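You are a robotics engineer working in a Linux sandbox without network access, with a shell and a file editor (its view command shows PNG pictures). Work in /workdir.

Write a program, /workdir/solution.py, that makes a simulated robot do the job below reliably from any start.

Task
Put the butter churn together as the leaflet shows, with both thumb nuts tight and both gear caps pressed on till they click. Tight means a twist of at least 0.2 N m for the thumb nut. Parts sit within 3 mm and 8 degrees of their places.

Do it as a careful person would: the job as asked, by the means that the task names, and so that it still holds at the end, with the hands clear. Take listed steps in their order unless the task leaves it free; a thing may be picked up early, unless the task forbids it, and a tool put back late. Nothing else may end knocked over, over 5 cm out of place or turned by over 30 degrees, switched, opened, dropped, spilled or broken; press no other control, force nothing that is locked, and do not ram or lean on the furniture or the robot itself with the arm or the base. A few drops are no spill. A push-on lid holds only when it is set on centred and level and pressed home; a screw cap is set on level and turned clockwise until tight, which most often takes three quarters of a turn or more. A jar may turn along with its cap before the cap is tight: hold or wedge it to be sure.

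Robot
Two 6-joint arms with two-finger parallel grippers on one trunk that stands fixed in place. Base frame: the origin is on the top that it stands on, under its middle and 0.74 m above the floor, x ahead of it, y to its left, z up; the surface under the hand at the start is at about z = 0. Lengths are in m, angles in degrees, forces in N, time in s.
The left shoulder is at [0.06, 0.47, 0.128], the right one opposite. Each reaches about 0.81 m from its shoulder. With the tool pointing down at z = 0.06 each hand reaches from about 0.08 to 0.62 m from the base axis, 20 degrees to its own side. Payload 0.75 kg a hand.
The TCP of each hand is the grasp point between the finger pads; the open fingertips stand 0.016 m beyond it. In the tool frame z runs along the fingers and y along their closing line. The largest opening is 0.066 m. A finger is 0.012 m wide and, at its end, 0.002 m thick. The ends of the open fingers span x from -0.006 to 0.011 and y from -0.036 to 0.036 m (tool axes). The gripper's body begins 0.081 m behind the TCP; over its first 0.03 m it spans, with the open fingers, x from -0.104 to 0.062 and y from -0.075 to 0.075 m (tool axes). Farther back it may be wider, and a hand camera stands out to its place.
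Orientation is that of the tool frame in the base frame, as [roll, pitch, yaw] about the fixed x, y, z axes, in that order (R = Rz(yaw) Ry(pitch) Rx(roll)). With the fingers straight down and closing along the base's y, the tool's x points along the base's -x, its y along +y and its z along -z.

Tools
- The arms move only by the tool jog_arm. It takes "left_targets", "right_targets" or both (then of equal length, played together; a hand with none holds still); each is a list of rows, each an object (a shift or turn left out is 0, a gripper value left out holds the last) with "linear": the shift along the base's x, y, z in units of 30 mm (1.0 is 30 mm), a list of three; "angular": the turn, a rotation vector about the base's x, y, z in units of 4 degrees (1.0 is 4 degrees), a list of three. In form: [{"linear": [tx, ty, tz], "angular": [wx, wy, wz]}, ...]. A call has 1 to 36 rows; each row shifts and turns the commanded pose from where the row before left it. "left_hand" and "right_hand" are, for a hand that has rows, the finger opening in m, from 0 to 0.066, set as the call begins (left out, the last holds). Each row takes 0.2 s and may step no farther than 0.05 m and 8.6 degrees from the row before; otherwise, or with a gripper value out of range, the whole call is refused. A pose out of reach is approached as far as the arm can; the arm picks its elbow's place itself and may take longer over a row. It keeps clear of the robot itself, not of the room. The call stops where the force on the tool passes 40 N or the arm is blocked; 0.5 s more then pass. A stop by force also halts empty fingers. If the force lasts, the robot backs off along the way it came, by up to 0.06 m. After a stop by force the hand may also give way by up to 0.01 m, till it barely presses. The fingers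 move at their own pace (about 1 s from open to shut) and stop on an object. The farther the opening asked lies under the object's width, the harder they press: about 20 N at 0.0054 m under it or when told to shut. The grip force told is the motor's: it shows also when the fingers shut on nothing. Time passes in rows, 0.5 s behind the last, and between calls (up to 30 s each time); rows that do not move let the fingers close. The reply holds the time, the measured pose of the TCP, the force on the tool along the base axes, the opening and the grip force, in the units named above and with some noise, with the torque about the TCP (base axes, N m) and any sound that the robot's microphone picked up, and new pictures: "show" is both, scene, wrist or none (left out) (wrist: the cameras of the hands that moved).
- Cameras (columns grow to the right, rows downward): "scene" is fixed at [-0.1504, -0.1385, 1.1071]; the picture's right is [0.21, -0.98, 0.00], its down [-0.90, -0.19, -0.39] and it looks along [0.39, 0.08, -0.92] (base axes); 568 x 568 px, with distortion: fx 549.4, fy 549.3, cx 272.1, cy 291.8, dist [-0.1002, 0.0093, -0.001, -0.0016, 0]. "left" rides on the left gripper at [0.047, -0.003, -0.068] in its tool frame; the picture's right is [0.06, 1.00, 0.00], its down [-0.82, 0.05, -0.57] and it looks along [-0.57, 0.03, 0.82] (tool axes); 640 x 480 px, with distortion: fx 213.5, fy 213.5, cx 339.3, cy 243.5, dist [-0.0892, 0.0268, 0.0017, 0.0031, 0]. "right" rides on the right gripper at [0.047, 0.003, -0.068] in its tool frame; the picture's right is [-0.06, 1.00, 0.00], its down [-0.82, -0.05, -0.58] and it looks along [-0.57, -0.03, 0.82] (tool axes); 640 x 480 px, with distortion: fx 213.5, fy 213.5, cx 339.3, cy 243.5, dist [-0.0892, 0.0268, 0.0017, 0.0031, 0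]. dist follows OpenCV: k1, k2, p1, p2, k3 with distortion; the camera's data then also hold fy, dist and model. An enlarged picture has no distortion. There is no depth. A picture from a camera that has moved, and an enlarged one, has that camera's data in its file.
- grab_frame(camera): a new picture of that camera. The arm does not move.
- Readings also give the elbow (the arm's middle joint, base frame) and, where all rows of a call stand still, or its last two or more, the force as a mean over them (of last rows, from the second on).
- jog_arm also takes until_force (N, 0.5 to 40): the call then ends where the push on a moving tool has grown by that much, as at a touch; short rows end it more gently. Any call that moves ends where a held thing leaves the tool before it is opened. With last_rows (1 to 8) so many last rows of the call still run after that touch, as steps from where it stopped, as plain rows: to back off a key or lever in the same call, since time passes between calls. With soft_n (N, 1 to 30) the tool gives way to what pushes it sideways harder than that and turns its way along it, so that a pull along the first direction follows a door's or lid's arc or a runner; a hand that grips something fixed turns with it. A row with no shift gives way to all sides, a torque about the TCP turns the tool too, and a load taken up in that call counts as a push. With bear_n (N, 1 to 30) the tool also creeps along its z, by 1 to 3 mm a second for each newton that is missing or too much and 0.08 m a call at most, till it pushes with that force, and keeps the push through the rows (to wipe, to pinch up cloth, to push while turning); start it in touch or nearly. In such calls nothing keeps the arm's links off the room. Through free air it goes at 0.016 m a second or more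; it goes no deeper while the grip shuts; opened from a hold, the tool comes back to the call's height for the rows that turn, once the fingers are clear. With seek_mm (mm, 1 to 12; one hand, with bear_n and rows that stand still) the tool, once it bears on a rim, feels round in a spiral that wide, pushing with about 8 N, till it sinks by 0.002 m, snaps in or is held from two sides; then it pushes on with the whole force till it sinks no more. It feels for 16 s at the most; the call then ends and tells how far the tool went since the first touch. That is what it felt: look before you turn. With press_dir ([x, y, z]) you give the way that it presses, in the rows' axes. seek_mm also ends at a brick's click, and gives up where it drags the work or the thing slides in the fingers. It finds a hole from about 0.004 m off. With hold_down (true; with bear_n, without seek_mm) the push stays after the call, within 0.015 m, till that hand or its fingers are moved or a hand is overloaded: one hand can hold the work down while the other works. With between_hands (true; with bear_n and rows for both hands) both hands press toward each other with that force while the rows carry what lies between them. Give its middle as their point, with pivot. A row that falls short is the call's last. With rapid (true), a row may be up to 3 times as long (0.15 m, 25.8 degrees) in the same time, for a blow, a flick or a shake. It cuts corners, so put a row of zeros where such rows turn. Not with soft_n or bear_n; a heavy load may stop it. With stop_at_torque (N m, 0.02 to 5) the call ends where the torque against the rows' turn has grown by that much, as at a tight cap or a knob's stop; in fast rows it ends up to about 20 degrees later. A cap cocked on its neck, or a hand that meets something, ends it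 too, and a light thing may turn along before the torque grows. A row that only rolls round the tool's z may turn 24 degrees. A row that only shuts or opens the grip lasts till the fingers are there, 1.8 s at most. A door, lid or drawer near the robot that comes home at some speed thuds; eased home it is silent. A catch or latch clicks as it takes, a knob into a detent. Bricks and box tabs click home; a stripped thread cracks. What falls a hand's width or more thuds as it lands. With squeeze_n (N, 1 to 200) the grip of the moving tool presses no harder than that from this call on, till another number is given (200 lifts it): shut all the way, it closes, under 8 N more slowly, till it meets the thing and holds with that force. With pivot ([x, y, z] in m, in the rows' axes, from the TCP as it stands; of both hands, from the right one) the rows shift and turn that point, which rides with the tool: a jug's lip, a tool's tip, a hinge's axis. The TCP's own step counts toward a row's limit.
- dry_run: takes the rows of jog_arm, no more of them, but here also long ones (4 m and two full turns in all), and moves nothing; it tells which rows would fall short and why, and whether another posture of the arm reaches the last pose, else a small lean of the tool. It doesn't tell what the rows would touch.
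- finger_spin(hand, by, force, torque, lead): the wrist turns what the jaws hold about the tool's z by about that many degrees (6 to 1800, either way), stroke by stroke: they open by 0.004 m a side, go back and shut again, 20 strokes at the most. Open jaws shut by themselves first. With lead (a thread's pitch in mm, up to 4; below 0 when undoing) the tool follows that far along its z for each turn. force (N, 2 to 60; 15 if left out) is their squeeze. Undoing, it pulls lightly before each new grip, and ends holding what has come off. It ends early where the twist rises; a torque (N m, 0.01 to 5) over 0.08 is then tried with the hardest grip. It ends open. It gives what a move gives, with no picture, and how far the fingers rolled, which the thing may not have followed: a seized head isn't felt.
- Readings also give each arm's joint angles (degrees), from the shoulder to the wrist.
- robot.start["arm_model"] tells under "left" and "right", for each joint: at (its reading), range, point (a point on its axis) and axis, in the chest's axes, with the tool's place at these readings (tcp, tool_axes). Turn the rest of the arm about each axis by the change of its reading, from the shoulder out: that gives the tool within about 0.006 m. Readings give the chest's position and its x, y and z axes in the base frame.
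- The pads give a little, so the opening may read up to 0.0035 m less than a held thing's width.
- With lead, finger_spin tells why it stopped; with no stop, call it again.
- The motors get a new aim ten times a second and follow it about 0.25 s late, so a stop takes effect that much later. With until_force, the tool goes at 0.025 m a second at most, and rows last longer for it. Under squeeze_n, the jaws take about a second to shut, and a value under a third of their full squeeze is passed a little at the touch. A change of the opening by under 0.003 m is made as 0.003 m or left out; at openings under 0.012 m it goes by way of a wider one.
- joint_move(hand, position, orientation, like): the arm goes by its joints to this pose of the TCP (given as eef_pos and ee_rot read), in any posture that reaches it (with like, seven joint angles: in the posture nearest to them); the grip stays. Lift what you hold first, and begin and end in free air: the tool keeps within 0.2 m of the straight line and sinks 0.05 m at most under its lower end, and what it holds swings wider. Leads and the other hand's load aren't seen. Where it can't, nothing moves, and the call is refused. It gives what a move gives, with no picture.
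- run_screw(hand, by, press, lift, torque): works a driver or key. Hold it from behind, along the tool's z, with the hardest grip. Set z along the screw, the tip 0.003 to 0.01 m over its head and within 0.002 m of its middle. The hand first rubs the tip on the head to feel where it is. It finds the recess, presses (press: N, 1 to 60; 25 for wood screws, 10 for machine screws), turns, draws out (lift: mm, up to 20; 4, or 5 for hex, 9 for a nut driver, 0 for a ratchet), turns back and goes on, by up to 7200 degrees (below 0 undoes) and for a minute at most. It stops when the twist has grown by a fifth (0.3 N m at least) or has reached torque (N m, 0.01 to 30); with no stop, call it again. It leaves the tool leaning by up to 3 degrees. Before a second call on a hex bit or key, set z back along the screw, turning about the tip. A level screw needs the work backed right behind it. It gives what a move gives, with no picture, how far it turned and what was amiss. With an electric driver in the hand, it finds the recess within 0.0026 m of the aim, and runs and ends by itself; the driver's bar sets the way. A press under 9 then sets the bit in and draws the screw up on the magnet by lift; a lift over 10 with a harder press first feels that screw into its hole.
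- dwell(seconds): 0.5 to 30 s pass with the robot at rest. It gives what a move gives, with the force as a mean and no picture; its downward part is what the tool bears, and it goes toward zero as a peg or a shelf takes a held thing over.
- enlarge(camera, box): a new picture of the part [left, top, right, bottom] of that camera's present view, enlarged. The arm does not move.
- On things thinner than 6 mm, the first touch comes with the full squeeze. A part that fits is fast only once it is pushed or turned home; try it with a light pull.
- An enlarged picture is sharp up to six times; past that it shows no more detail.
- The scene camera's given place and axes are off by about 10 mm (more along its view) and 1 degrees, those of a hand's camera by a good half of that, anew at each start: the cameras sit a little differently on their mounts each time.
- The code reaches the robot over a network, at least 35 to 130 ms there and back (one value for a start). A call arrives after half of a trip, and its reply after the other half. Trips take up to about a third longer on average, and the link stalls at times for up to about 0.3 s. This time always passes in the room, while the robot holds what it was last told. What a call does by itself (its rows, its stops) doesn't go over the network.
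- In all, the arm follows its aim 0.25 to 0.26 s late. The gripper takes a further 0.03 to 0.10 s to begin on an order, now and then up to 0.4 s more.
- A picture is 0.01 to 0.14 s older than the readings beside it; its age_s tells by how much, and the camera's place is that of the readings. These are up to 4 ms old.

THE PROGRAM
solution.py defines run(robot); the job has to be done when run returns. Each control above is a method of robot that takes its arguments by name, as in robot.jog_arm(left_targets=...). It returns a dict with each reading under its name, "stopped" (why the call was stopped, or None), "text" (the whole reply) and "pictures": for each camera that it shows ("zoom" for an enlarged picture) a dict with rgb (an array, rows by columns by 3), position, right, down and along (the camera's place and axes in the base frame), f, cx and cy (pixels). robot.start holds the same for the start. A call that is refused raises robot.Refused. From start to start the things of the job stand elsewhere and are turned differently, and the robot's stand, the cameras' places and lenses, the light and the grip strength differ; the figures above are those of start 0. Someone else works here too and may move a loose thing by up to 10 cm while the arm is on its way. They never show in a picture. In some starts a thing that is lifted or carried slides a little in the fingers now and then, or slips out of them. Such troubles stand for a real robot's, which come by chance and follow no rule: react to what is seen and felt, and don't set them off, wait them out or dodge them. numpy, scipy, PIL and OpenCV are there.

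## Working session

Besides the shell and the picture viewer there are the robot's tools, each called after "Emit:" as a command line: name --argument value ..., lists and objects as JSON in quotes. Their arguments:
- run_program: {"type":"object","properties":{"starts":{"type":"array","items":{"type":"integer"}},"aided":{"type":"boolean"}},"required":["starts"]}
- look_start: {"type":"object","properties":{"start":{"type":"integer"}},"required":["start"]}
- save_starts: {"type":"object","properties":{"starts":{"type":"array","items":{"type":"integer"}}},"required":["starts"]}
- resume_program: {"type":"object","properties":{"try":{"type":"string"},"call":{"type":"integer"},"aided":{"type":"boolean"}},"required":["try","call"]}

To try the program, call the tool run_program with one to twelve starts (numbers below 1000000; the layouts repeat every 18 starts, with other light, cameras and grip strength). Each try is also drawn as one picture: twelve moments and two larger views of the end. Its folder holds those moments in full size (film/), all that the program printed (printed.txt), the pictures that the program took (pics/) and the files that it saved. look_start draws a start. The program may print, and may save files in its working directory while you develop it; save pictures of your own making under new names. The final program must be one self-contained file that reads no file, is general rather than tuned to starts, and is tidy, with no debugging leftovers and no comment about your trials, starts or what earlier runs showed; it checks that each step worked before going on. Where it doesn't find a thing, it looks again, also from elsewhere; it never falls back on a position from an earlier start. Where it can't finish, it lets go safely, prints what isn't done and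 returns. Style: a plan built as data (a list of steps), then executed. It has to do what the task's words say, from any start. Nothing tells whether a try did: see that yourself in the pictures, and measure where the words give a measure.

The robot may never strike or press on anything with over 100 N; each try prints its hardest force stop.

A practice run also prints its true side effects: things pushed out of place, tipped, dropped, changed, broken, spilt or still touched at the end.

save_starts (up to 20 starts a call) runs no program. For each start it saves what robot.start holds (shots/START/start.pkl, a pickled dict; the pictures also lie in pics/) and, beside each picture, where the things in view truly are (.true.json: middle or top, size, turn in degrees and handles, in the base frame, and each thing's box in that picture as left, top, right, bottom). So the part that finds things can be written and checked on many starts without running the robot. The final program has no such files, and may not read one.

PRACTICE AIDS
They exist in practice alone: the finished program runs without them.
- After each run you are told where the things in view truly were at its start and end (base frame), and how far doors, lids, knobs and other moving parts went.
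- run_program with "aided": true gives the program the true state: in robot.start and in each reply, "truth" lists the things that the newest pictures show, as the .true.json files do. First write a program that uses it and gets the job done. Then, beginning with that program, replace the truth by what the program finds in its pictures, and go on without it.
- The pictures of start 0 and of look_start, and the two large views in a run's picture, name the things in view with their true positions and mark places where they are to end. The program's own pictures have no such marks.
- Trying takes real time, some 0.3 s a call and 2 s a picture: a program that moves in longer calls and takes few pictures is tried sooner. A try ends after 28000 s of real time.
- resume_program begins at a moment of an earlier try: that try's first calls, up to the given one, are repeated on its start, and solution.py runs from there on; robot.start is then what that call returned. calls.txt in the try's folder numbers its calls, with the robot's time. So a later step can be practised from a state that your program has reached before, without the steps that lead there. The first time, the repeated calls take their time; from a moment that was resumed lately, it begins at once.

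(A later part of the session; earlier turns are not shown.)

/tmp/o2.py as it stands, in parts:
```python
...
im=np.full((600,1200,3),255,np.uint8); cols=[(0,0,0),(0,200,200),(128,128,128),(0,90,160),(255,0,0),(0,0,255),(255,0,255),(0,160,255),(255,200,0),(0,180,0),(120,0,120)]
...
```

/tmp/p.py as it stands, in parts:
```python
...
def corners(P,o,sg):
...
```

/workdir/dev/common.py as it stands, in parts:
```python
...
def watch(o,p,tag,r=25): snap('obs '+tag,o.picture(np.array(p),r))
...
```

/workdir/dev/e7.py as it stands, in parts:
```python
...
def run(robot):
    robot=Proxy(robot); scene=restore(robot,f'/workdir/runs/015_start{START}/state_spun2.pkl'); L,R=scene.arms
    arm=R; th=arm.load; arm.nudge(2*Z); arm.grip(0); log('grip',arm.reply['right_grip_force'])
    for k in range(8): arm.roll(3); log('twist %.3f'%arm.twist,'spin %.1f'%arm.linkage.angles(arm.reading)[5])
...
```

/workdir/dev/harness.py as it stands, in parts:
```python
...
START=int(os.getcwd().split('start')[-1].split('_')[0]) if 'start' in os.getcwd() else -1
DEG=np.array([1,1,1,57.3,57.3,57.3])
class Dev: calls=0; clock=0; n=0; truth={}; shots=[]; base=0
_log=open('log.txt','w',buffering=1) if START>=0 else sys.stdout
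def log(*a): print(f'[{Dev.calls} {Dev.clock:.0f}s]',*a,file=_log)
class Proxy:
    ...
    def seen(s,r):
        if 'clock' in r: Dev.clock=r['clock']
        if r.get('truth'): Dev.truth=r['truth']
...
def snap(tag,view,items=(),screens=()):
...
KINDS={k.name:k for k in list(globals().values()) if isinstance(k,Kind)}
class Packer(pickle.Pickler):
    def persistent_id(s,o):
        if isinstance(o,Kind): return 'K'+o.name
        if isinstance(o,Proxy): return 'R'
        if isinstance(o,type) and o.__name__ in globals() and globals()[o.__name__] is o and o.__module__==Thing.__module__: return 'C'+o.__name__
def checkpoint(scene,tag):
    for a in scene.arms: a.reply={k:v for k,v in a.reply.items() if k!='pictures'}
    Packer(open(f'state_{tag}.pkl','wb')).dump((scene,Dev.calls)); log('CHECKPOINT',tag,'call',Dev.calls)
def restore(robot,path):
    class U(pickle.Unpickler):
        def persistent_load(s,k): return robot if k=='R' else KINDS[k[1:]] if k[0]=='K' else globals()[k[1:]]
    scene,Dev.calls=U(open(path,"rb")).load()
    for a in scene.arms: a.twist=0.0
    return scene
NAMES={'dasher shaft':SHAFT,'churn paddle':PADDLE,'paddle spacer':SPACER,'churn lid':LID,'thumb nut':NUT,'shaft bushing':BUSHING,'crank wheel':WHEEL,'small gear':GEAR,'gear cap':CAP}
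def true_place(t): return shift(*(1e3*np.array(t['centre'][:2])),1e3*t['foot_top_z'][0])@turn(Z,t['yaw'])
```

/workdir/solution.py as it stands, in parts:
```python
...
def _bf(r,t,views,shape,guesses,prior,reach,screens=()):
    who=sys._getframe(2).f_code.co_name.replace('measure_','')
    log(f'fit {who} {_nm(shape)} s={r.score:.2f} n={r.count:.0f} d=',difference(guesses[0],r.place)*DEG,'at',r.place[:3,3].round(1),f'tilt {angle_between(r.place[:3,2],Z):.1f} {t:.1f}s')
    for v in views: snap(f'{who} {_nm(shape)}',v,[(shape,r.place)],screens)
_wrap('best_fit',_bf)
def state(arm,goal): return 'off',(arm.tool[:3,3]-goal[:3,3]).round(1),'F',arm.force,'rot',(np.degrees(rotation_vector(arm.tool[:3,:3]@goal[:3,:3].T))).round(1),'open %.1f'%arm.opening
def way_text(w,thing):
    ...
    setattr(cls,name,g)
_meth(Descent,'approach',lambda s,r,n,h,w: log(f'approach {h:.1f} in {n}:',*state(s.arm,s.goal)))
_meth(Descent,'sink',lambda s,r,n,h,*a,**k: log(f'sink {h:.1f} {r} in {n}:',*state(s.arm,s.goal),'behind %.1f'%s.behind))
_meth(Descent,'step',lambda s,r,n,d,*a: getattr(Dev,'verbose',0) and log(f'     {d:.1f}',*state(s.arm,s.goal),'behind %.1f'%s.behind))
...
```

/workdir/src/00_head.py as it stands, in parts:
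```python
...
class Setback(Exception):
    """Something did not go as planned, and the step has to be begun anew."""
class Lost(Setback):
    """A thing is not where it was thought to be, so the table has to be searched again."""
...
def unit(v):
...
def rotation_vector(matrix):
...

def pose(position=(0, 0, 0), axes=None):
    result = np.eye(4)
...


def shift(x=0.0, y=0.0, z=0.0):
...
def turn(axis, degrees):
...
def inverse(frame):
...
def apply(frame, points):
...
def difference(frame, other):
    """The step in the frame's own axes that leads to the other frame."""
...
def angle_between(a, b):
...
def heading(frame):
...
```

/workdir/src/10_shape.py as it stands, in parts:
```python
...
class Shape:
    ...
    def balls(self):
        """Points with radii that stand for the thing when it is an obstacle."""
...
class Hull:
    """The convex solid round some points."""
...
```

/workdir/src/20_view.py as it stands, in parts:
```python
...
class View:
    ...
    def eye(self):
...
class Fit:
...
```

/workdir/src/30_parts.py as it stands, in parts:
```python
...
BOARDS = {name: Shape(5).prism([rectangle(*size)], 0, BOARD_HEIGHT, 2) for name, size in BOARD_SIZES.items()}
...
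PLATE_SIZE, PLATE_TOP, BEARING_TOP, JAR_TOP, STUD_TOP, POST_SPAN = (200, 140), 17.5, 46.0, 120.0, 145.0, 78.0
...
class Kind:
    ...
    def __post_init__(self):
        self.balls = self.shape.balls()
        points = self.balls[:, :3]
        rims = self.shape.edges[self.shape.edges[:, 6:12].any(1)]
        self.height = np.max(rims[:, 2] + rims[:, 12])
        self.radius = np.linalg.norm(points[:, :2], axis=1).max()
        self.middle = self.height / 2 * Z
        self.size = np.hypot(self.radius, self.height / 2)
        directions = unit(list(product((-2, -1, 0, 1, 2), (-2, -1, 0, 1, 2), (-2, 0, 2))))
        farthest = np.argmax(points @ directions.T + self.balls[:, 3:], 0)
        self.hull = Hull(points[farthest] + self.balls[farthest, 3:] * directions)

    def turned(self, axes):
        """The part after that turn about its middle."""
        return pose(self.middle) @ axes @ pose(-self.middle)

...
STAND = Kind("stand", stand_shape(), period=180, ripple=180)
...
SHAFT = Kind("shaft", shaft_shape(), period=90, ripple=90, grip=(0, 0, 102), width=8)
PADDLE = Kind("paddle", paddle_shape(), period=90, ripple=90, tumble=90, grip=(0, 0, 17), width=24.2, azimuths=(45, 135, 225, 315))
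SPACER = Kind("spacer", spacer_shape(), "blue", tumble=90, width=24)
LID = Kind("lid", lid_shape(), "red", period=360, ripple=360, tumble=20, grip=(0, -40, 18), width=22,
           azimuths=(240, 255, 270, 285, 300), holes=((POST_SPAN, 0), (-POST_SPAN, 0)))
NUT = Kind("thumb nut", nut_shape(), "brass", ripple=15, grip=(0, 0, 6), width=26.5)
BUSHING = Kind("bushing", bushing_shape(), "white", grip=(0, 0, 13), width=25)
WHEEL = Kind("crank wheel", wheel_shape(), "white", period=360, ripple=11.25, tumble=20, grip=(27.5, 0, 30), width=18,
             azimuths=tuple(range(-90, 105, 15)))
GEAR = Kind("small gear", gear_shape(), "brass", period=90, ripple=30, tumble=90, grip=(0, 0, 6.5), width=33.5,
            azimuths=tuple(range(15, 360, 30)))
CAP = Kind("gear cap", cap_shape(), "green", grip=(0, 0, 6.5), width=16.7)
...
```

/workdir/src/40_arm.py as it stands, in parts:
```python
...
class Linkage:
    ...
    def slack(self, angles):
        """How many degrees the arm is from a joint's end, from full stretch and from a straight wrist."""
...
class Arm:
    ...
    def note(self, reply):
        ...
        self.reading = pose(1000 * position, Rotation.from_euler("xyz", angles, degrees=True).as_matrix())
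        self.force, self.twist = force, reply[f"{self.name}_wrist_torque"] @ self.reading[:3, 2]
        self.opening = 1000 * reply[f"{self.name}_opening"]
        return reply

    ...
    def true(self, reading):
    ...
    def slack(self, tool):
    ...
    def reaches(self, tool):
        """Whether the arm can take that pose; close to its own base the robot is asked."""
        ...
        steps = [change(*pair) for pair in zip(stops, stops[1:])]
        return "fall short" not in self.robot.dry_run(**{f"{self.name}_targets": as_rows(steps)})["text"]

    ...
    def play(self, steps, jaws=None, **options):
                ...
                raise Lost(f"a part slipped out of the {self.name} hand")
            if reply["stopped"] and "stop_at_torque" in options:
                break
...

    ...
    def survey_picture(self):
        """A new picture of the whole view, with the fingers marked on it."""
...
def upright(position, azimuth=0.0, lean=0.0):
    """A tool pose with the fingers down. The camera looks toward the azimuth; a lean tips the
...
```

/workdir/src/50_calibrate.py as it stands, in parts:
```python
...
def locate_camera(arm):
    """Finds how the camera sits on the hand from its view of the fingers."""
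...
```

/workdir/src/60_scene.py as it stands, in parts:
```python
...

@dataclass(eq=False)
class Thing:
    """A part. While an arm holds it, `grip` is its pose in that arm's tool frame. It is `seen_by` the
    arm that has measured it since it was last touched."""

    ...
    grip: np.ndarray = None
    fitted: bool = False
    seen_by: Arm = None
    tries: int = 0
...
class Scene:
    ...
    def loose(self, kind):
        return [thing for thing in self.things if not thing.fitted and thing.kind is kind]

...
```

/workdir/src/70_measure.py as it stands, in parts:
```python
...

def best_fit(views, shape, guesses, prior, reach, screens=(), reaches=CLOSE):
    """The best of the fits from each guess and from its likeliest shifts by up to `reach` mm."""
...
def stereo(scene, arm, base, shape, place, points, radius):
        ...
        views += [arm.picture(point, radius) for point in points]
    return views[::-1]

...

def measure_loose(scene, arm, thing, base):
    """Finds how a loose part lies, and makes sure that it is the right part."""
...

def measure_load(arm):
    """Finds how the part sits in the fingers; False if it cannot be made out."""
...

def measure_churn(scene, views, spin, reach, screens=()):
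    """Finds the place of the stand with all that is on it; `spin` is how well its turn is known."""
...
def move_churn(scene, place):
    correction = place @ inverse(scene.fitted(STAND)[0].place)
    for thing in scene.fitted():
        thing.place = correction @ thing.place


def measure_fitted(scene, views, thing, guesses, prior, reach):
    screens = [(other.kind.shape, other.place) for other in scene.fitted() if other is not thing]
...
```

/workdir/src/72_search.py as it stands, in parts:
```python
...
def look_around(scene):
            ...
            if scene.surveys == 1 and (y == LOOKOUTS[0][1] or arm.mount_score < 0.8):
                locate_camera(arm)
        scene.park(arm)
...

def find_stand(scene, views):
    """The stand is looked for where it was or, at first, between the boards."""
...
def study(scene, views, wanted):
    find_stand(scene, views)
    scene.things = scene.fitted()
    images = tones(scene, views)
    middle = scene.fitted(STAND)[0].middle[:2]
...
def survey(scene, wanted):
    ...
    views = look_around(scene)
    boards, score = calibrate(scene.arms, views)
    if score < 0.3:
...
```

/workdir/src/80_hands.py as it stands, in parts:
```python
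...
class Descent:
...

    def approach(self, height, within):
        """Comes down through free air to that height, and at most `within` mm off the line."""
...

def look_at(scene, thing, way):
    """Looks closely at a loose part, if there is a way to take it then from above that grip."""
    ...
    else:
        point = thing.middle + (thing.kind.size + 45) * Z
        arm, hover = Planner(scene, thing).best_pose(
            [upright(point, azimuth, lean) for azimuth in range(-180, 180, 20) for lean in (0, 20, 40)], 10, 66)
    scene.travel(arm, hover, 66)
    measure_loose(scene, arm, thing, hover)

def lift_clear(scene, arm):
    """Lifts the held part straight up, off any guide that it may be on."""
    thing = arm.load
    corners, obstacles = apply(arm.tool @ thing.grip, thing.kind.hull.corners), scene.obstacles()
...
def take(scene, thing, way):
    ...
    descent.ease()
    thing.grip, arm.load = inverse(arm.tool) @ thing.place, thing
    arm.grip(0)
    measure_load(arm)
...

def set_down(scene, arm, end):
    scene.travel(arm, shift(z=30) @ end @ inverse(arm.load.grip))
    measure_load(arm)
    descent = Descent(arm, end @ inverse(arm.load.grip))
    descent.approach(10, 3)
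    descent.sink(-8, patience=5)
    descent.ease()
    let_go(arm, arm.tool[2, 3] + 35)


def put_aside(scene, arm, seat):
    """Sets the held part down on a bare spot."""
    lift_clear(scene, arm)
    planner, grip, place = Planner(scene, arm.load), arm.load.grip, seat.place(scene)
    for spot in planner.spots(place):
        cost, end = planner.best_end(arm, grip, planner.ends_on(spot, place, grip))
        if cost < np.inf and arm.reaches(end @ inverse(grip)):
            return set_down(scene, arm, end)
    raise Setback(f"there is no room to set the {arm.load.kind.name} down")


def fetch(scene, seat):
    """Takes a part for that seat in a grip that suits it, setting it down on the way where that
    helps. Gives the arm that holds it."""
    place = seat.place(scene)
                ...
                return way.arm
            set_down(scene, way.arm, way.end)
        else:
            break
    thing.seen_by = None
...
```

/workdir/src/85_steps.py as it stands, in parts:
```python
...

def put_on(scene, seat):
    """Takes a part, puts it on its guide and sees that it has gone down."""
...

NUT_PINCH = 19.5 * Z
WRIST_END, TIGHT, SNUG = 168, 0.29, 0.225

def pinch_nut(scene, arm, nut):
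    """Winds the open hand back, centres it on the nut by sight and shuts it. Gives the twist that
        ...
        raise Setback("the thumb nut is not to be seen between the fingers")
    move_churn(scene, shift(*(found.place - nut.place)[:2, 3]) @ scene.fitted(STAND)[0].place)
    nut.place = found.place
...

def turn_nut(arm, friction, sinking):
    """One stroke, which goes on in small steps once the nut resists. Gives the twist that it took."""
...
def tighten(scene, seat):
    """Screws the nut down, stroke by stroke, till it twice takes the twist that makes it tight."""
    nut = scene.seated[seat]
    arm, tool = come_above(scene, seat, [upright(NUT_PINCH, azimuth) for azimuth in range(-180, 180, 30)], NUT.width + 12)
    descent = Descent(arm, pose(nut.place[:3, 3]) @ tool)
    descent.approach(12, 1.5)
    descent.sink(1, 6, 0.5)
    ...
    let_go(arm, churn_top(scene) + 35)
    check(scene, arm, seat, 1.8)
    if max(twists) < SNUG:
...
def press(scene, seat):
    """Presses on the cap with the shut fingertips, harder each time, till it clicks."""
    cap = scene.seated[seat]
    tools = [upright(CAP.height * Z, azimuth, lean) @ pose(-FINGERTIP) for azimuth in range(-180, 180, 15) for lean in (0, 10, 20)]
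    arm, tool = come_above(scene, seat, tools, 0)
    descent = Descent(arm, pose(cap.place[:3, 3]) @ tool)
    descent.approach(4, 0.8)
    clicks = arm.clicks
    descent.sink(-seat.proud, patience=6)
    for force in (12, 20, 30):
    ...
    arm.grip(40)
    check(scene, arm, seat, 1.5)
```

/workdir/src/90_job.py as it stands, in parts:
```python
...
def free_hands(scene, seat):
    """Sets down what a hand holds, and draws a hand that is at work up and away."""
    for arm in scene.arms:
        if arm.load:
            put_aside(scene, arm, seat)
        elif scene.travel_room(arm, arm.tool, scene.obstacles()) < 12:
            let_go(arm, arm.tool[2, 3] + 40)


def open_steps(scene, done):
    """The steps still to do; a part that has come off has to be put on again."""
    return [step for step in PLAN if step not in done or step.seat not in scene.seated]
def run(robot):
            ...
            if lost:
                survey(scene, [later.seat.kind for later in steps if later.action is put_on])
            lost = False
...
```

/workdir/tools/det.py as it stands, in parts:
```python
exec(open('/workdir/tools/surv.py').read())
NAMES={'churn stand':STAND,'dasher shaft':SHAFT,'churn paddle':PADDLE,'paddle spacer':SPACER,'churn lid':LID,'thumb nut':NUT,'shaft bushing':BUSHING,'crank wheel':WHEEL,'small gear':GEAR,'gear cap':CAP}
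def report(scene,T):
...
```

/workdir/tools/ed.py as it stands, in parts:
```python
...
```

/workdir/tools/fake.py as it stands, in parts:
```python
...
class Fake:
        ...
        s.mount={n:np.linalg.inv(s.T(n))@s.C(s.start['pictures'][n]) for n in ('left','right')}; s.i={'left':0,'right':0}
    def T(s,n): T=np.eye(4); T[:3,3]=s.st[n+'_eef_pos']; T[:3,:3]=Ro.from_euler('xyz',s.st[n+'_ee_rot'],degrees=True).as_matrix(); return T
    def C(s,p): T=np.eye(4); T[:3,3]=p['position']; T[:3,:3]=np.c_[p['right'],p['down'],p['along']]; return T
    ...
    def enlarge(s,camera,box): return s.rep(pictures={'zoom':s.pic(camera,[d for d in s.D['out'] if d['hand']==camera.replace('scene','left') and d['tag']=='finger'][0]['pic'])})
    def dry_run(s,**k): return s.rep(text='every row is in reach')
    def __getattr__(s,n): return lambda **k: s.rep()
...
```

```bash
cd /workdir; cat > /tmp/e.py <<'E'
exec(open('/workdir/tools/ed.py').read())
f='/workdir/src/72_search.py'
span(f,"    for arm in scene.arms:\n        scene.park(arm)","    return views",'''    for arm in scene.arms:
        scene.park(arm)
    for arm, side in zip(scene.arms, (1, -1)):
        for x, y, azimuth in LOOKOUTS:
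            if arm.mount_score < 0.8:
                locate_camera(arm)
            scene.travel(arm, upright((x + dx, side * y + dy, 255), side * azimuth + swivel), 66)
            views.append(arm.survey_picture())
''')
sub(f,"    scene.things = scene.fitted()\n","    scene.things = [thing for thing in scene.things if thing.fitted or thing in scene.seated.values()]\n")
f='/workdir/src/60_scene.py'
sub(f,"if not thing.fitted and thing.kind is kind]","if thing.kind is kind and thing not in self.seated.values()]")
sub(f,'''"""A part. While an arm holds it, `grip` is its pose in that arm's tool frame. It is `seen_by` the
    arm that has measured it since it was last touched."""''','''"""A part. While an arm holds it, `grip` is its pose in that arm's tool frame and `origin` where it
    lay. It is `seen_by` the arm that has measured it since it was last touched, and `fitted` once
    it has been seen on its seat."""''')
sub(f,"    fitted: bool = False\n","    origin: np.ndarray = None\n    fitted: bool = False\n")
f='/workdir/src/70_measure.py'
sub(f,"    for thing in scene.fitted():\n        thing.place = correction","    for thing in {*scene.fitted(), *scene.seated.values()}:\n        thing.place = correction")
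f='/workdir/src/80_hands.py'
sub(f,"    thing.grip, arm.load = inverse(arm.tool) @ thing.place, thing\n","    thing.origin, thing.grip, arm.load = thing.place, inverse(arm.tool) @ thing.place, thing\n")
sub(f,"    lift_clear(scene, arm)\n    scene.misses.pop()\n","    lift_clear(scene, arm)\n")
span(f,"def set_down","def fetch",'''def set_down(scene, arm, end):
    scene.travel(arm, shift(z=42) @ end @ inverse(arm.load.grip))
    measure_load(arm)
    descent = Descent(arm, end @ inverse(arm.load.grip))
    descent.approach(24, 1.2)
    descent.sink(6, 6, 0.5)
    descent.sink(-8, patience=5)
    descent.ease()
    let_go(arm, arm.tool[2, 3] + 35)


def put_aside(scene, arm, seat):
    """Puts the held part back where it stood or, if it did not stand or has slid, on a bare spot."""
    lift_clear(scene, arm)
    thing, place = arm.load, seat.place(scene)
    planner, end = Planner(scene, thing), thing.origin
    stood = angle_between(end[:3, 2], Z) < 8 and end[2, 3] < PLATE_TOP + 5
    if not stood or planner.best_end(arm, thing.grip, [(0, end, 30)])[0] == np.inf:
        options = (planner.best_end(arm, thing.grip, planner.ends_on(spot, place, thing.grip)) for spot in planner.spots(place))
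        end = next((other for cost, other in options if cost < np.inf and arm.reaches(other @ inverse(thing.grip))), end)
    set_down(scene, arm, end)


''')
sub(f,"            set_down(scene, way.arm, way.end)\n","            set_down(scene, way.arm, way.end)\n            scene.misses.pop()\n")
f='/workdir/src/85_steps.py'
span(f,"def put_on","NUT_PINCH =",'''def check(scene, seat, proud, arm=None):
    """Makes sure that the part is on its guide, and stands no higher than that above its seat."""
    thing = scene.seated[seat]
    if arm is None:
        point = np.r_[seat.place(scene)[:2, 3], churn_top(scene) + 45]
        arm, hover = Planner(scene, thing).best_pose(overlooking(point), 0, 66)
        scene.travel(arm, hover, 66)
    height = inspect(scene, arm, seat, thing)
    if height > seat.proud:
        thing.fitted, thing.seen_by = False, None
        del scene.seated[seat]
        raise Setback(f"the {thing.kind.name} is not on its seat")
    thing.place, thing.fitted = pose(thing.place[:3, 3]) @ turn(Z, heading(thing.place)), True
    if height > proud:
        raise Setback(f"the {thing.kind.name} is not yet down")


def put_on(scene, seat):
    """Takes a part, puts it on its guide and sees that it has gone down."""
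    if seat in scene.seated:
        return check(scene, seat, seat.proud)
    if not scene.loose(seat.kind):
        raise Lost(f"no {seat.kind.name} is to be seen")
    arm = fetch(scene, seat)
    thing = arm.load
    try:
        lower(scene, arm, seat)
    except Lost:
        if arm.load or np.linalg.norm((thing.place - seat.place(scene))[:2, 3]) > 12:
            raise
    scene.seated[seat] = thing
    let_go(arm, max(churn_top(scene), apply(thing.place, seat.kind.height * Z)[2]) + 35)
    check(scene, seat, seat.proud, arm)
    scene.misses.clear()


# ---------------------------------------------------------------- fastening

def come_above(scene, seat, tools, jaws):
    """Brings the handiest arm above one of the tool poses, which are given from the part's origin.
    Gives the descent to that pose."""
    thing = scene.seated[seat]
    arm, tool = Planner(scene, thing).best_pose([pose(thing.place[:3, 3]) @ tool for tool in tools], 30, jaws)
    tool = pose(-thing.place[:3, 3]) @ tool
    if thing.seen_by is not arm:
        scene.travel(arm, pose(thing.place[:3, 3] + 30 * Z) @ tool, 50)
        check(scene, seat, seat.proud, arm)
    scene.travel(arm, pose(thing.place[:3, 3] + 25 * Z) @ tool, jaws)
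    thing.seen_by = None
    return Descent(arm, pose(thing.place[:3, 3]) @ tool)


''')
sub(f,'''    nut = scene.seated[seat]
    arm, tool = come_above(scene, seat, [upright(NUT_PINCH, azimuth) for azimuth in range(-180, 180, 30)], NUT.width + 12)
    descent = Descent(arm, pose(nut.place[:3, 3]) @ tool)
''','''    descent = come_above(scene, seat, [upright(NUT_PINCH, azimuth) for azimuth in range(-180, 180, 30)], NUT.width + 12)
    arm, nut = descent.arm, scene.seated[seat]
''')
sub(f,"    check(scene, arm, seat, 1.8)","    check(scene, seat, 2.8, arm)")
sub(f,"    cap = scene.seated[seat]\n    tools","    tools")
sub(f,'''    arm, tool = come_above(scene, seat, tools, 0)
    descent = Descent(arm, pose(cap.place[:3, 3]) @ tool)
    descent.approach(4, 0.8)
    clicks = arm.clicks
''','''    descent = come_above(scene, seat, tools, 0)
    arm, clicks = descent.arm, descent.arm.clicks
    descent.approach(4, 0.8)
''')
sub(f,"    check(scene, arm, seat, 1.5)","    check(scene, seat, 2.8 if arm.clicks > clicks else 1.5, arm)")
sub(f,"    move_churn(scene, shift(*(found","    move_churn(scene, shift(*(found")
f='/workdir/src/80_hands.py'
span(f,"        point = thing.middle + (thing.kind.size + 45) * Z","    scene.travel(arm, hover, 66)",'''        arm, hover = Planner(scene, thing).best_pose(overlooking(thing.middle + (thing.kind.size + 45) * Z), 0, 66)
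''')
sub(f,"def look_at",'''def overlooking(point):
    return [upright(point, azimuth, lean) for azimuth in range(-180, 180, 20) for lean in (0, 20, 40)]


def look_at''')
f='/workdir/src/90_job.py'
sub(f,"[later.seat.kind for later in steps if later.action is put_on]","[seat.kind for seat in {later.seat for later in steps} - {*scene.seated}]")
sub(f,"@dataclass\nclass Step","@dataclass(eq=False)\nclass Step")
f='/workdir/dev/harness.py'
sub(f,"        if isinstance(o,Proxy): return 'R'","        if isinstance(o,Proxy): return 'R'\n        if isinstance(o,Seat): return 'S%d'%SEATS.index(o)")
sub(f,"KINDS={","SEATS=[s.seat for s in PLAN]; FULL=list(PLAN)\nKINDS={")
sub(f,"    for a in scene.arms: a.reply={k:v for k,v in a.reply.items() if k!='pictures'}\n","")
sub(f,"KINDS[k[1:]] if k[0]=='K' else","KINDS[k[1:]] if k[0]=='K' else SEATS[int(k[1:])] if k[0]=='S' else")
sub(f,"    for a in scene.arms: a.twist=0.0\n","")
sub(f,"if 'allow a turn'" if False else "[:400])","[:200])")
E
python3 /tmp/e.py
cat > dev/watch.py <<'E'
def _wrap(name,after,before=None):
    f=globals()[name]
    def g(*a,**k):
        if before: before(*a,**k)
        t=time.process_time(); r=f(*a,**k); after(r,time.process_time()-t,*a,**k); return r
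    globals()[name]=g
def _nm(shape): return next((k.name for k in KINDS.values() if k.shape is shape),'churn')
Dev.fits=[]
def _bf(r,t,views,shape,guesses,prior,reach,screens=(),reaches=None):
    Dev.fits.append((r,views,shape,screens,guesses[0]))
    who=sys._getframe(2).f_code.co_name
    if who in ('measure_churn','measure_fitted','pinch_nut','find_stand'):
        who=who.replace('measure_','')
        log(f'  fit {who} {_nm(shape)} s={r.score:.2f} n={r.count:.0f} d=',(difference(guesses[0],r.place)*DEG).round(1),'at',r.place[:3,3].round(1),f'yaw {heading(r.place):.0f} tilt {angle_between(r.place[:3,2],Z):.1f}')
        for v in views[:3]: snap(f'{who} {_nm(shape)}',v,[(shape,r.place)],screens)
_wrap('best_fit',_bf)
def truth_of(kind,point):
    c=[t for t in Dev.truth or [] if NAMES.get(t['name']) is kind]
    if not c: return ''
    t=min(c,key=lambda t:np.linalg.norm(1e3*np.array(t['centre'])-point)); return f"TRUE {(1e3*np.array(t['centre'])).round()} foot {1e3*t['foot_top_z'][0]:.0f} yaw {t['yaw']:.0f} tilt {t['tilt']}"
def _guard(name,report):
    f=globals()[name]
    def g(*a,**k):
        Dev.fits=[]; t=time.process_time()
        try: return f(*a,**k)
        finally:
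            if Dev.fits: report(time.process_time()-t,*a,**k)
    globals()[name]=g
def _best(kind,tag,t,more=''):
    own=[f for f in Dev.fits if f[2] is kind.shape]; r,views,shape,screens,_=max(own,key=lambda f:merit(f[0])); mid=apply(r.place,kind.middle)
    rest=' '.join(f'{_nm(f[2])[-4:]}:{f[0].score:.2f}' for f in Dev.fits)
    log(f'  {tag} {kind.name} s={r.score:.2f} n={r.count:.0f} d=',(difference(own[0][4],r.place)*DEG).round(1),'mid',mid.round(1),f'yaw {heading(r.place):.0f} tilt {angle_between(r.place[:3,2],Z):.0f}',more,truth_of(kind,mid),f'[{rest}] {t:.1f}s')
    for v in views: snap(f'{tag} {kind.name}',v,[(shape,r.place)],screens)
_guard('measure_loose',lambda t,scene,arm,thing,base:_best(thing.kind,'loose',t))
_guard('measure_load',lambda t,arm:arm.load and _best(arm.load.kind,'load',t,f'open {arm.opening:.1f} grip {Dev.last[arm.name+"_grip_force"]}'))
def state(arm,goal): return 'off',(arm.tool[:3,3]-goal[:3,3]).round(1),'F',arm.force,'rot',(np.degrees(rotation_vector(arm.tool[:3,:3]@goal[:3,:3].T))).round(1),'open %.1f'%arm.opening
def way_text(w,thing):
    if w.arm is None: return 'none'
    t=thing.place@inverse(w.grip); e=w.end@inverse(w.grip)
    return f'{"" if w.direct else "FERRY "}{w.arm.name} cost {w.cost:.1f} jaws {w.jaws:.0f} pick az {heading(t@turn(Y,180)):.0f} slant {slant(t):.0f} slack {w.arm.slack(t):.0f} | end az {heading(e@turn(Y,180)):.0f} slant {slant(e):.0f} slack {w.arm.slack(e):.0f} at {w.end[:3,3].round()}'
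def _meth(cls,name,after):
    f=getattr(cls,name)
    def g(s,*a,**k):
        n=Dev.calls; t=time.process_time(); r=f(s,*a,**k); Dev.dt=time.process_time()-t; after(s,r,Dev.calls-n,*a,**k); return r
    setattr(cls,name,g)
_meth(Planner,'plan',lambda s,r,n,seat: log('  WAY',s.kind.name,s.thing.middle.round(),way_text(r,s.thing),'%.1fs'%Dev.dt))
_meth(Descent,'approach',lambda s,r,n,h,w: log(f'  approach {h:.1f} in {n}:',*state(s.arm,s.goal)))
_meth(Descent,'sink',lambda s,r,n,h,*a,**k: log(f'  sink {h:.1f} {r} in {n}:',*state(s.arm,s.goal),'behind %.1f'%s.behind))
_meth(Descent,'wiggle',lambda s,r,n,p,d: log(f'  WIGGLE {d}:',*state(s.arm,s.goal),'behind %.1f'%s.behind))
_meth(Descent,'step',lambda s,r,n,d,*a: getattr(Dev,'verbose',0) and log(f'     {d:.1f}',*state(s.arm,s.goal),'behind %.1f'%s.behind))
_meth(Arm,'settle',lambda s,r,n,goal,w: log(f'  settle in {n}:',*state(s,goal)))
Dev.feels=[]
_meth(Arm,'feel',lambda s,r,n,d: Dev.feels.append(round(r,2)))
_meth(Arm,'hold',lambda s,r,n,rows,**k: 'bear_n' in k and log('  bear',k['bear_n'],s.tool[:3,3].round(1),'F',s.force))
def _tn(r,t,arm,fr,sink): log(f'  stroke {r:.2f} friction {fr:.2f} spin {arm.spin:.0f} F',arm.force,'open %.1f'%arm.opening,Dev.last[arm.name+"_grip_force"],[float(x) for x in Dev.feels],truth_of(NUT,arm.tool[:3,3])); Dev.feels.clear()
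_wrap('turn_nut',_tn)
_wrap('inspect',lambda r,t,scene,arm,seat,thing: log(f'  INSPECT {thing.kind.name} height {r:.1f} miss',(thing.place[:3,3]-seat.place(scene)[:3,3]).round(1),truth_of(thing.kind,thing.middle),truth_of(STAND,thing.middle)))
_wrap('locate_camera',lambda r,t,arm: log('  fingers',arm.name,round(arm.mount_score,2)))
_wrap('calibrate',lambda r,t,arms,views: log('  calib %.2f'%r[1],[a.offsets.round(1) for a in arms],'%.0fs'%t))
def _st(r,t,scene,views,wanted):
    log('  things',' | '.join(f'{th.kind.name[-5:]} {th.middle.round()}' for th in scene.things),'%.0fs'%t)
    if START>=0:
        q=r[0][0].cues; c=r[0][0]; im=np.dstack([q['blue']+q['white'],q['green']+q['white']+q['brass']*.7,q['red']+q['white']+q['brass']])+q['wood'][...,None]*.5; im=np.clip(im*255,0,255).astype(np.uint8)
        for th in scene.things: cv2.circle(im,tuple(int(x) for x in ((th.middle[:2]-c.low)/c.pitch)[::-1]),int(th.kind.radius/2)+4,(0,255,255),1)
        cv2.imwrite(f'chart{scene.surveys}.png',im[::-1,::-1])
def _st0(scene,views,wanted):
    if START>=0: Packer(open(f'survey{scene.surveys}.pkl','wb')).dump((scene,[(copy_view(v)) for v in views],wanted))
def copy_view(v): w=copy(v); w.blurs={}; return w
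_wrap('study',_st,_st0)
def _action(i,step):
    f=step.action
    def g(scene,seat):
        log(f'STEP {i} {step.words}'); f(scene,seat)
        if START>=0: checkpoint(scene,str(i))
    step.action=g
for _i,_s in enumerate(PLAN): _action(_i,_s)
_print=print
def print(*a):
    log('##',*a)
    if not a[0].startswith('done'): _print(f'{Dev.clock:.0f}s',*a)
NAMES['churn stand']=STAND
E
sed -i "s/        if 'clock' in r: Dev.clock=r\['clock'\]/        if 'clock' in r: Dev.clock=r['clock']\n        if 'left_grip_force' in r: Dev.last=r/" dev/harness.py
cat > dev/full.py <<'E'
_run=run
def run(robot):
    import traceback
    try: _run(Proxy(robot))
    except Exception: log(traceback.format_exc()); raise
    _print('end',Dev.clock,'s',Dev.calls,'calls')
E
cat > tools/plans.py <<'E'
# offline: what the planner does in each layout (truth places, nominal arms)
exec(open('/workdir/tools/lib.py').read())
import time
exec(open('/workdir/dev/harness.py').read()); exec(open('/workdir/dev/watch.py').read()); print=_print
class R:
    def dry_run(s,**k): return {'text':''}
def layout(s):
    r=R(); r.start=pickle.load(open(f'/workdir/shots/{s}/start.pkl','rb')); T=json.load(open(f'/workdir/shots/{s}/pics/000_scene.true.json')); T=T if isinstance(T,list) else T['things']
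    scene=Scene(r); scene.boards={t['name']:true_place(t) for t in T if t['name'] in BOARDS}
    for t in T:
        if t['name']=='churn stand': scene.things.insert(0,Thing(STAND,true_place(t),fitted=True))
        elif t['name'] in NAMES: scene.things.append(Thing(NAMES[t['name']],true_place(t)))
        if t['name']=='churn leaflet': scene.clutter=placed(true_place(t)@turn(Z,90)@shift(-96),LEAFLET_BALLS)
    for t in scene.things:
        if t.kind not in (STAND,SHAFT): t.place[2,3]=scene.ground(t.place[None,:3,3])[0]
    return scene
def play(scene,seat,th):
    for _ in range(4):
        way=Planner(scene,th).plan(seat)
        if way.arm is None: break
        th.place=way.end
        if angle_between(th.place[:3,2],Z)<45: th.place=pose(np.r_[th.middle[:2],apply(th.place,th.kind.hull.corners)[:,2].min()])@turn(Z,heading(th.place))
        if way.direct: break
    p=seat.place(scene); th.place=pose(p[:3,3],way.end if way.arm else p); th.fitted=True; scene.seated[seat]=th
if __name__=='__main__':
  for s in map(int,sys.argv[1:]):
    scene=layout(s); print('layout',s,scene.things[0].place[:2,3])
    for seat in dict.fromkeys(SEATS):
        if scene.loose(seat.kind): play(scene,seat,scene.loose(seat.kind)[0])
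E
python3 tools/plans.py 0 7 2>&1 | cut -c7-170
```

```text
 0 [270.   2.]
   WAY shaft [363. 370.  81.] left cost 5.7 jaws 24 pick az -15 slant 0 slack 45 | end az -96 slant 0 slack 17 at [270.   2.  26.] 0.4s
   WAY paddle [228. 348.  23.] left cost 9.9 jaws 40 pick az -45 slant 0 slack 33 | end az -36 slant 0 slack 21 at [270.   2.  64.] 0.2s
   WAY spacer [148. 175.   7.] left cost 9.4 jaws 40 pick az -7 slant 0 slack 36 | end az -66 slant 0 slack 21 at [270.   2.  72.] 1.1s
   WAY paddle [243. 194.  23.] left cost 7.9 jaws 40 pick az -5 slant 0 slack 42 | end az -36 slant 0 slack 19 at [270.   2.  86.] 0.1s
   WAY lid [ 373. -265.   30.] right cost 7.1 jaws 38 pick az 150 slant 0 slack 42 | end az 159 slant 0 slack 20 at [270.   2. 120.] 0.1s
   WAY thumb nut [ 107. -344.    7.] right cost 13.6 jaws 42 pick az -67 slant 20 slack 17 | end az 69 slant 20 slack 18 at [258.  79. 127.] 0.9s
   WAY thumb nut [ 232. -181.   19.] right cost 7.4 jaws 42 pick az 27 slant 0 slack 40 | end az 54 slant 0 slack 27 at [282. -75. 127.] 0.6s
   WAY bushing [149. 253.   8.] left cost 7.2 jaws 41 pick az -7 slant 0 slack 34 | end az -36 slant 0 slack 17 at [270.   2. 118.] 0.6s
   WAY crank wheel [ 126. -208.   23.] right cost 8.9 jaws 34 pick az -140 slant 10 slack 28 | end az 9 slant 10 slack 16 at [324.  11. 135.] 0.4s
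   WAY small gear [ 287. -478.    6.] right cost 7.9 jaws 50 pick az 9 slant 0 slack 33 | end az -6 slant 0 slack 15 at [270.   2. 135.] 0.4s
   WAY gear cap [405. 142.   7.] left cost 8.2 jaws 33 pick az -48 slant 10 slack 36 | end az -66 slant 10 slack 22 at [270.   2. 148.] 0.9s
   WAY gear cap [395. 432.   7.] left cost 8.3 jaws 33 pick az -73 slant 10 slack 34 | end az -66 slant 10 slack 19 at [324.  11. 148.] 0.7s
 7 [ 313. -148.]
   WAY shaft [413. 220.  81.] left cost 19.9 jaws 24 pick az 30 slant 40 slack 39 | end az -61 slant 40 slack 16 at [ 313. -148.   26.] 1.2s
   WAY paddle [278. 198.  23.] FERRY left cost 5.4 jaws 40 pick az -45 slant 0 slack 43 | end az -90 slant 0 slack 23 at [150. -40.   0.] 1.1s
   WAY paddle [150. -40.  11.] right cost 8.5 jaws 40 pick az 90 slant 0 slack 36 | end az 44 slant 0 slack 37 at [ 313. -148.   64.] 0.2s
   WAY spacer [187. 193.   7.] right cost 17.7 jaws 40 pick az 73 slant 30 slack 12 | end az 14 slant 30 slack 33 at [ 313. -148.   84.] 1.7s
   WAY paddle [338.  41.  23.] right cost 7.8 jaws 40 pick az 42 slant 10 slack 16 | end az 44 slant 10 slack 40 at [ 313. -148.   86.] 0.2s
   WAY lid [ 457. -492.   30.] right cost 6.6 jaws 38 pick az 125 slant 0 slack 43 | end az 149 slant 0 slack 37 at [ 313. -148.  120.] 0.1s
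   WAY thumb nut [ 315. -277.    7.] none 2.5s
   WAY thumb nut [ 186. -318.    7.] right cost 7.1 jaws 42 pick az 91 slant 0 slack 29 | end az 44 slant 0 slack 41 at [ 312. -226.  127.] 0.6s
   WAY bushing [372. 179.  20.] FERRY left cost 5.3 jaws 41 pick az -21 slant 0 slack 37 | end az -90 slant 0 slack 35 at [150.  35.   7.] 4.5s
   WAY bushing [150.  35.   8.] right cost 5.8 jaws 41 pick az 90 slant 0 slack 24 | end az 44 slant 0 slack 34 at [ 313. -148.  118.] 0.7s
   WAY crank wheel [ 281. -429.   35.] right cost 5.8 jaws 34 pick az 13 slant 0 slack 41 | end az -61 slant 0 slack 30 at [ 368. -149.  135.] 0.2s
   WAY small gear [ 195. -597.    6.] right cost 6.8 jaws 50 pick az -66 slant 0 slack 27 | end az 14 slant 0 slack 33 at [ 313. -148.  135.] 0.2s
   WAY gear cap [483. -71.   7.] right cost 10.4 jaws 33 pick az 47 slant 10 slack 18 | end az 59 slant 10 slack 37 at [ 313. -148.  148.] 0.7s
   WAY gear cap [482. -35.   7.] right cost 11.2 jaws 33 pick az 43 slant 20 slack 21 | end az 89 slant 20 slack 35 at [ 368. -149.  148.] 0.7s
```

```bash
cd /workdir; cat > /tmp/e.py <<'E'
exec(open('/workdir/tools/ed.py').read())
f='/workdir/src/30_parts.py'
span(f,"        points = self.balls[:, :3]\n","    def turned(self, axes)",'''        rims = self.shape.edges[self.shape.edges[:, 6:12].any(1)]
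        points, roundings = rims[:, :3], rims[:, 12:13]
        self.height = np.max(points[:, 2:] + roundings)
        self.radius = np.linalg.norm(points[:, :2], axis=1).max()
        self.middle = self.height / 2 * Z
        self.size = np.hypot(self.radius, self.height / 2)
        directions = unit(list(product((-2, -1, 0, 1, 2), (-2, -1, 0, 1, 2), (-2, 0, 2))))
        farthest = np.argmax(points @ directions.T + roundings, 0)
        self.hull = Hull(points[farthest] + roundings[farthest] * directions)

''')
E
python3 /tmp/e.py
cat > tools/mock.py <<'E'
# runs the whole program on a kinematic robot with perfect sight, to catch exceptions
exec(open('/workdir/tools/plans.py').read().split("if __name__")[0])
Ro=Rotation
class Fake:
    class Refused(Exception): pass
    def __init__(s,start):
        s.start=start; s.st=dict(start); s.mount={n:np.linalg.inv(s.T(n))@s.C(start['pictures'][n]) for n in ('left','right')}; s.spun=0
    def T(s,n): T=np.eye(4); T[:3,3]=s.st[n+'_eef_pos']; T[:3,:3]=Ro.from_euler('xyz',s.st[n+'_ee_rot'],degrees=True).as_matrix(); return T
    def C(s,p): T=np.eye(4); T[:3,3]=p['position']; T[:3,:3]=np.c_[p['right'],p['down'],p['along']]; return T
    def rep(s,**k): return {**s.st,'text':'','stopped':None,'pictures':{},**k}
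    def jog_arm(s,**k):
        for n,arm in zip(('left','right'),SC.arms):
            T=s.T(n)
            for r in k.get(n+'_targets',[]):
                assert np.linalg.norm(r['linear'])*30<=50,r
                assert np.linalg.norm(r['angular'])*4<=8.6 or abs(unit(r['angular'])@T[:3,2])>.999 and np.linalg.norm(r['angular'])<=6,r
                T[:3,3]+=np.array(r['linear'])*.03; T[:3,:3]=Ro.from_rotvec(np.radians(r['angular'])*4).as_matrix()@T[:3,:3]; s.st['clock']+=.2
            s.st[n+'_eef_pos']=list(T[:3,3]); s.st[n+'_ee_rot']=list(Ro.from_matrix(T[:3,:3]).as_euler('xyz',degrees=True))
            if n+'_hand' in k: s.st[n+'_opening']=k[n+'_hand'] or (arm.load.kind.width/1e3 if arm.load else .026)
            s.spun+='stop_at_torque' in k; s.st[n+'_wrist_torque']=[0,0,.4*(s.spun>6)]
        s.st['clock']+=.6
        return s.rep()
    def grab_frame(s,camera,**k):
        C=s.T(camera)@s.mount[camera]; p={**s.start['pictures'][camera],'position':C[:3,3],'right':C[:3,0],'down':C[:3,1],'along':C[:3,2]}
        return s.rep(pictures={camera:p,'zoom':p})
    enlarge=grab_frame
    def dry_run(s,**k): return s.rep(text='every row is in reach')
def best_fit(views,shape,guesses,*a,**k): return Fit(guesses[0],.7,100,None)
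def find_pose(views,kind,middle,*a): return Fit(pose(middle-kind.middle),.5,100,None)
def find_stand(*a): pass
def survey(scene,wanted): pass
for s in map(int,sys.argv[1:]):
    SC=layout(s); r=Proxy(Fake(SC.robot.start)); SC.robot=r
    for a in SC.arms: a.robot=r
    _S=Scene; Scene=lambda robot:SC; run(r); Scene=_S
E
python3 -c "
exec(open('/workdir/tools/lib.py').read())
for k in (SHAFT,PADDLE,SPACER,LID,NUT,BUSHING,WHEEL,GEAR,CAP): print(k.name,k.height,round(k.radius,1),k.hull.corners.min(0),k.hull.corners.max(0))"
time python3 tools/mock.py 0 2>&1 | grep -v 'approach\|sink\|INSPECT\|settle' | cut -c1-170 | tail -70
```

```text
shaft 130.0 10.5 [-10.47 -10.47   0.  ] [ 10.47  10.47 130.  ]
paddle 22.0 45.1 [-46. -46.   0.] [46. 46. 22.]
spacer 14.0 12.0 [-11.98 -12.     0.  ] [11.98 12.   14.  ]
lid 36.0 91.5 [-91.46 -62.98   0.  ] [91.46 63.   36.  ]
thumb nut 14.0 13.1 [-13.12 -13.12   0.  ] [13.12 13.12 14.  ]
bushing 16.0 12.5 [-12.48 -12.48   0.  ] [12.48 12.48 16.  ]
crank wheel 46.0 42.3 [-42.14 -42.14   0.  ] [42.14 42.14 46.  ]
small gear 12.0 17.3 [-17.26 -17.26   0.  ] [17.26 17.26 12.  ]
gear cap 14.0 8.4 [-8.34 -8.34  0.  ] [ 8.34  8.34 14.  ]
[0 0s] STEP 0 stand the shaft in the jar's bearing
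[0 0s]   WAY shaft [363. 370.  81.] left cost 5.7 jaws 24 pick az -15 slant 0 slack 45 | end az -96 slant 0 slack 17 at [270.   2.  26.] 0.4s
[6 10s]   WAY shaft [363. 370.  81.] left cost 5.7 jaws 24 pick az -15 slant 0 slack 45 | end az -96 slant 0 slack 17 at [270.   2.  26.] 0.4s
done: stand the shaft in the jar's bearing
[52 54s] STEP 1 slide a paddle onto the shaft
[52 54s]   WAY paddle [243. 194.  23.] left cost 10.3 jaws 40 pick az -5 slant 0 slack 42 | end az -36 slant 0 slack 21 at [270.   2.  64.] 0.2s
[57 62s]   WAY paddle [243. 194.  23.] left cost 10.3 jaws 40 pick az -5 slant 0 slack 42 | end az -36 slant 0 slack 21 at [270.   2.  64.] 0.2s
done: slide a paddle onto the shaft
[121 117s] STEP 2 slide the spacer onto the shaft
[121 117s]   WAY spacer [148. 175.   7.] left cost 9.4 jaws 40 pick az -7 slant 0 slack 36 | end az -66 slant 0 slack 21 at [270.   2.  72.] 1.0s
[126 124s]   WAY spacer [148. 175.   7.] left cost 9.5 jaws 40 pick az -15 slant 0 slack 36 | end az -66 slant 0 slack 21 at [270.   2.  72.] 1.0s
done: slide the spacer onto the shaft
[183 175s] STEP 3 slide the other paddle onto the shaft
[184 175s]   WAY paddle [228. 348.  23.] left cost 7.4 jaws 40 pick az -45 slant 0 slack 33 | end az -36 slant 0 slack 19 at [270.   2.  86.] 0.1s
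[191 181s]   WAY paddle [228. 348.  23.] left cost 7.4 jaws 40 pick az -45 slant 0 slack 33 | end az -36 slant 0 slack 19 at [270.   2.  86.] 0.1s
done: slide the other paddle onto the shaft
[248 232s] STEP 4 set the lid onto the posts
[248 232s]   WAY lid [ 373. -265.   30.] right cost 7.1 jaws 38 pick az 150 slant 0 slack 42 | end az 159 slant 0 slack 20 at [270.   2. 120.] 0.1s
[254 245s]   WAY lid [ 373. -265.   30.] right cost 7.1 jaws 38 pick az 150 slant 0 slack 42 | end az 159 slant 0 slack 20 at [270.   2. 120.] 0.1s
Traceback (most recent call last):
  File "/workdir/tools/mock.py", line 35, in <module>
    _S=Scene; Scene=lambda robot:SC; run(r); Scene=_S
                                     ~~~^^^
  File "/workdir/src/90_job.py", line 62, in run
    step.action(scene, step.seat)
    ~~~~~~~~~~~^^^^^^^^^^^^^^^^^^
  File "<string>", line 73, in g
  File "/workdir/src/85_steps.py", line 142, in put_on
    lower(scene, arm, seat)
    ~~~~~^^^^^^^^^^^^^^^^^^
  File "/workdir/src/85_steps.py", line 77, in lower
    spin, drop = bring(scene, arm, seat)
                 ~~~~~^^^^^^^^^^^^^^^^^^
  File "/workdir/src/85_steps.py", line 64, in bring
    views = stereo(scene, arm, hover, churn_shape(scene), stand.place, mouths, 32)
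  File "/workdir/src/70_measure.py", line 50, in stereo
    pairs = sorted(combinations(options, 2), key=lambda two: np.einsum("kii", np.linalg.inv(two[0][1] + two[1][1])))
ValueError: The truth value of an array with more than one element is ambiguous. Use a.any() or a.all()
real	0m6.980s
user	0m7.145s
sys	0m0.042s
```

```bash
cd /workdir && ls && wc -l src/* && grep -n "kii" src/*
```

```text
dev
pics
runs
shots
solution.py
src
start0
tools
   103 src/00_head.py
   184 src/10_shape.py
   211 src/20_view.py
   165 src/30_parts.py
   244 src/40_arm.py
   109 src/50_calibrate.py
   133 src/60_scene.py
   151 src/70_measure.py
   215 src/72_search.py
   147 src/75_ways.py
   156 src/80_hands.py
   232 src/85_steps.py
    81 src/90_job.py
  2131 total
src/70_measure.py:50:    pairs = sorted(combinations(options, 2), key=lambda two: np.einsum("kii", np.linalg.inv(two[0][1] + two[1][1])))
```

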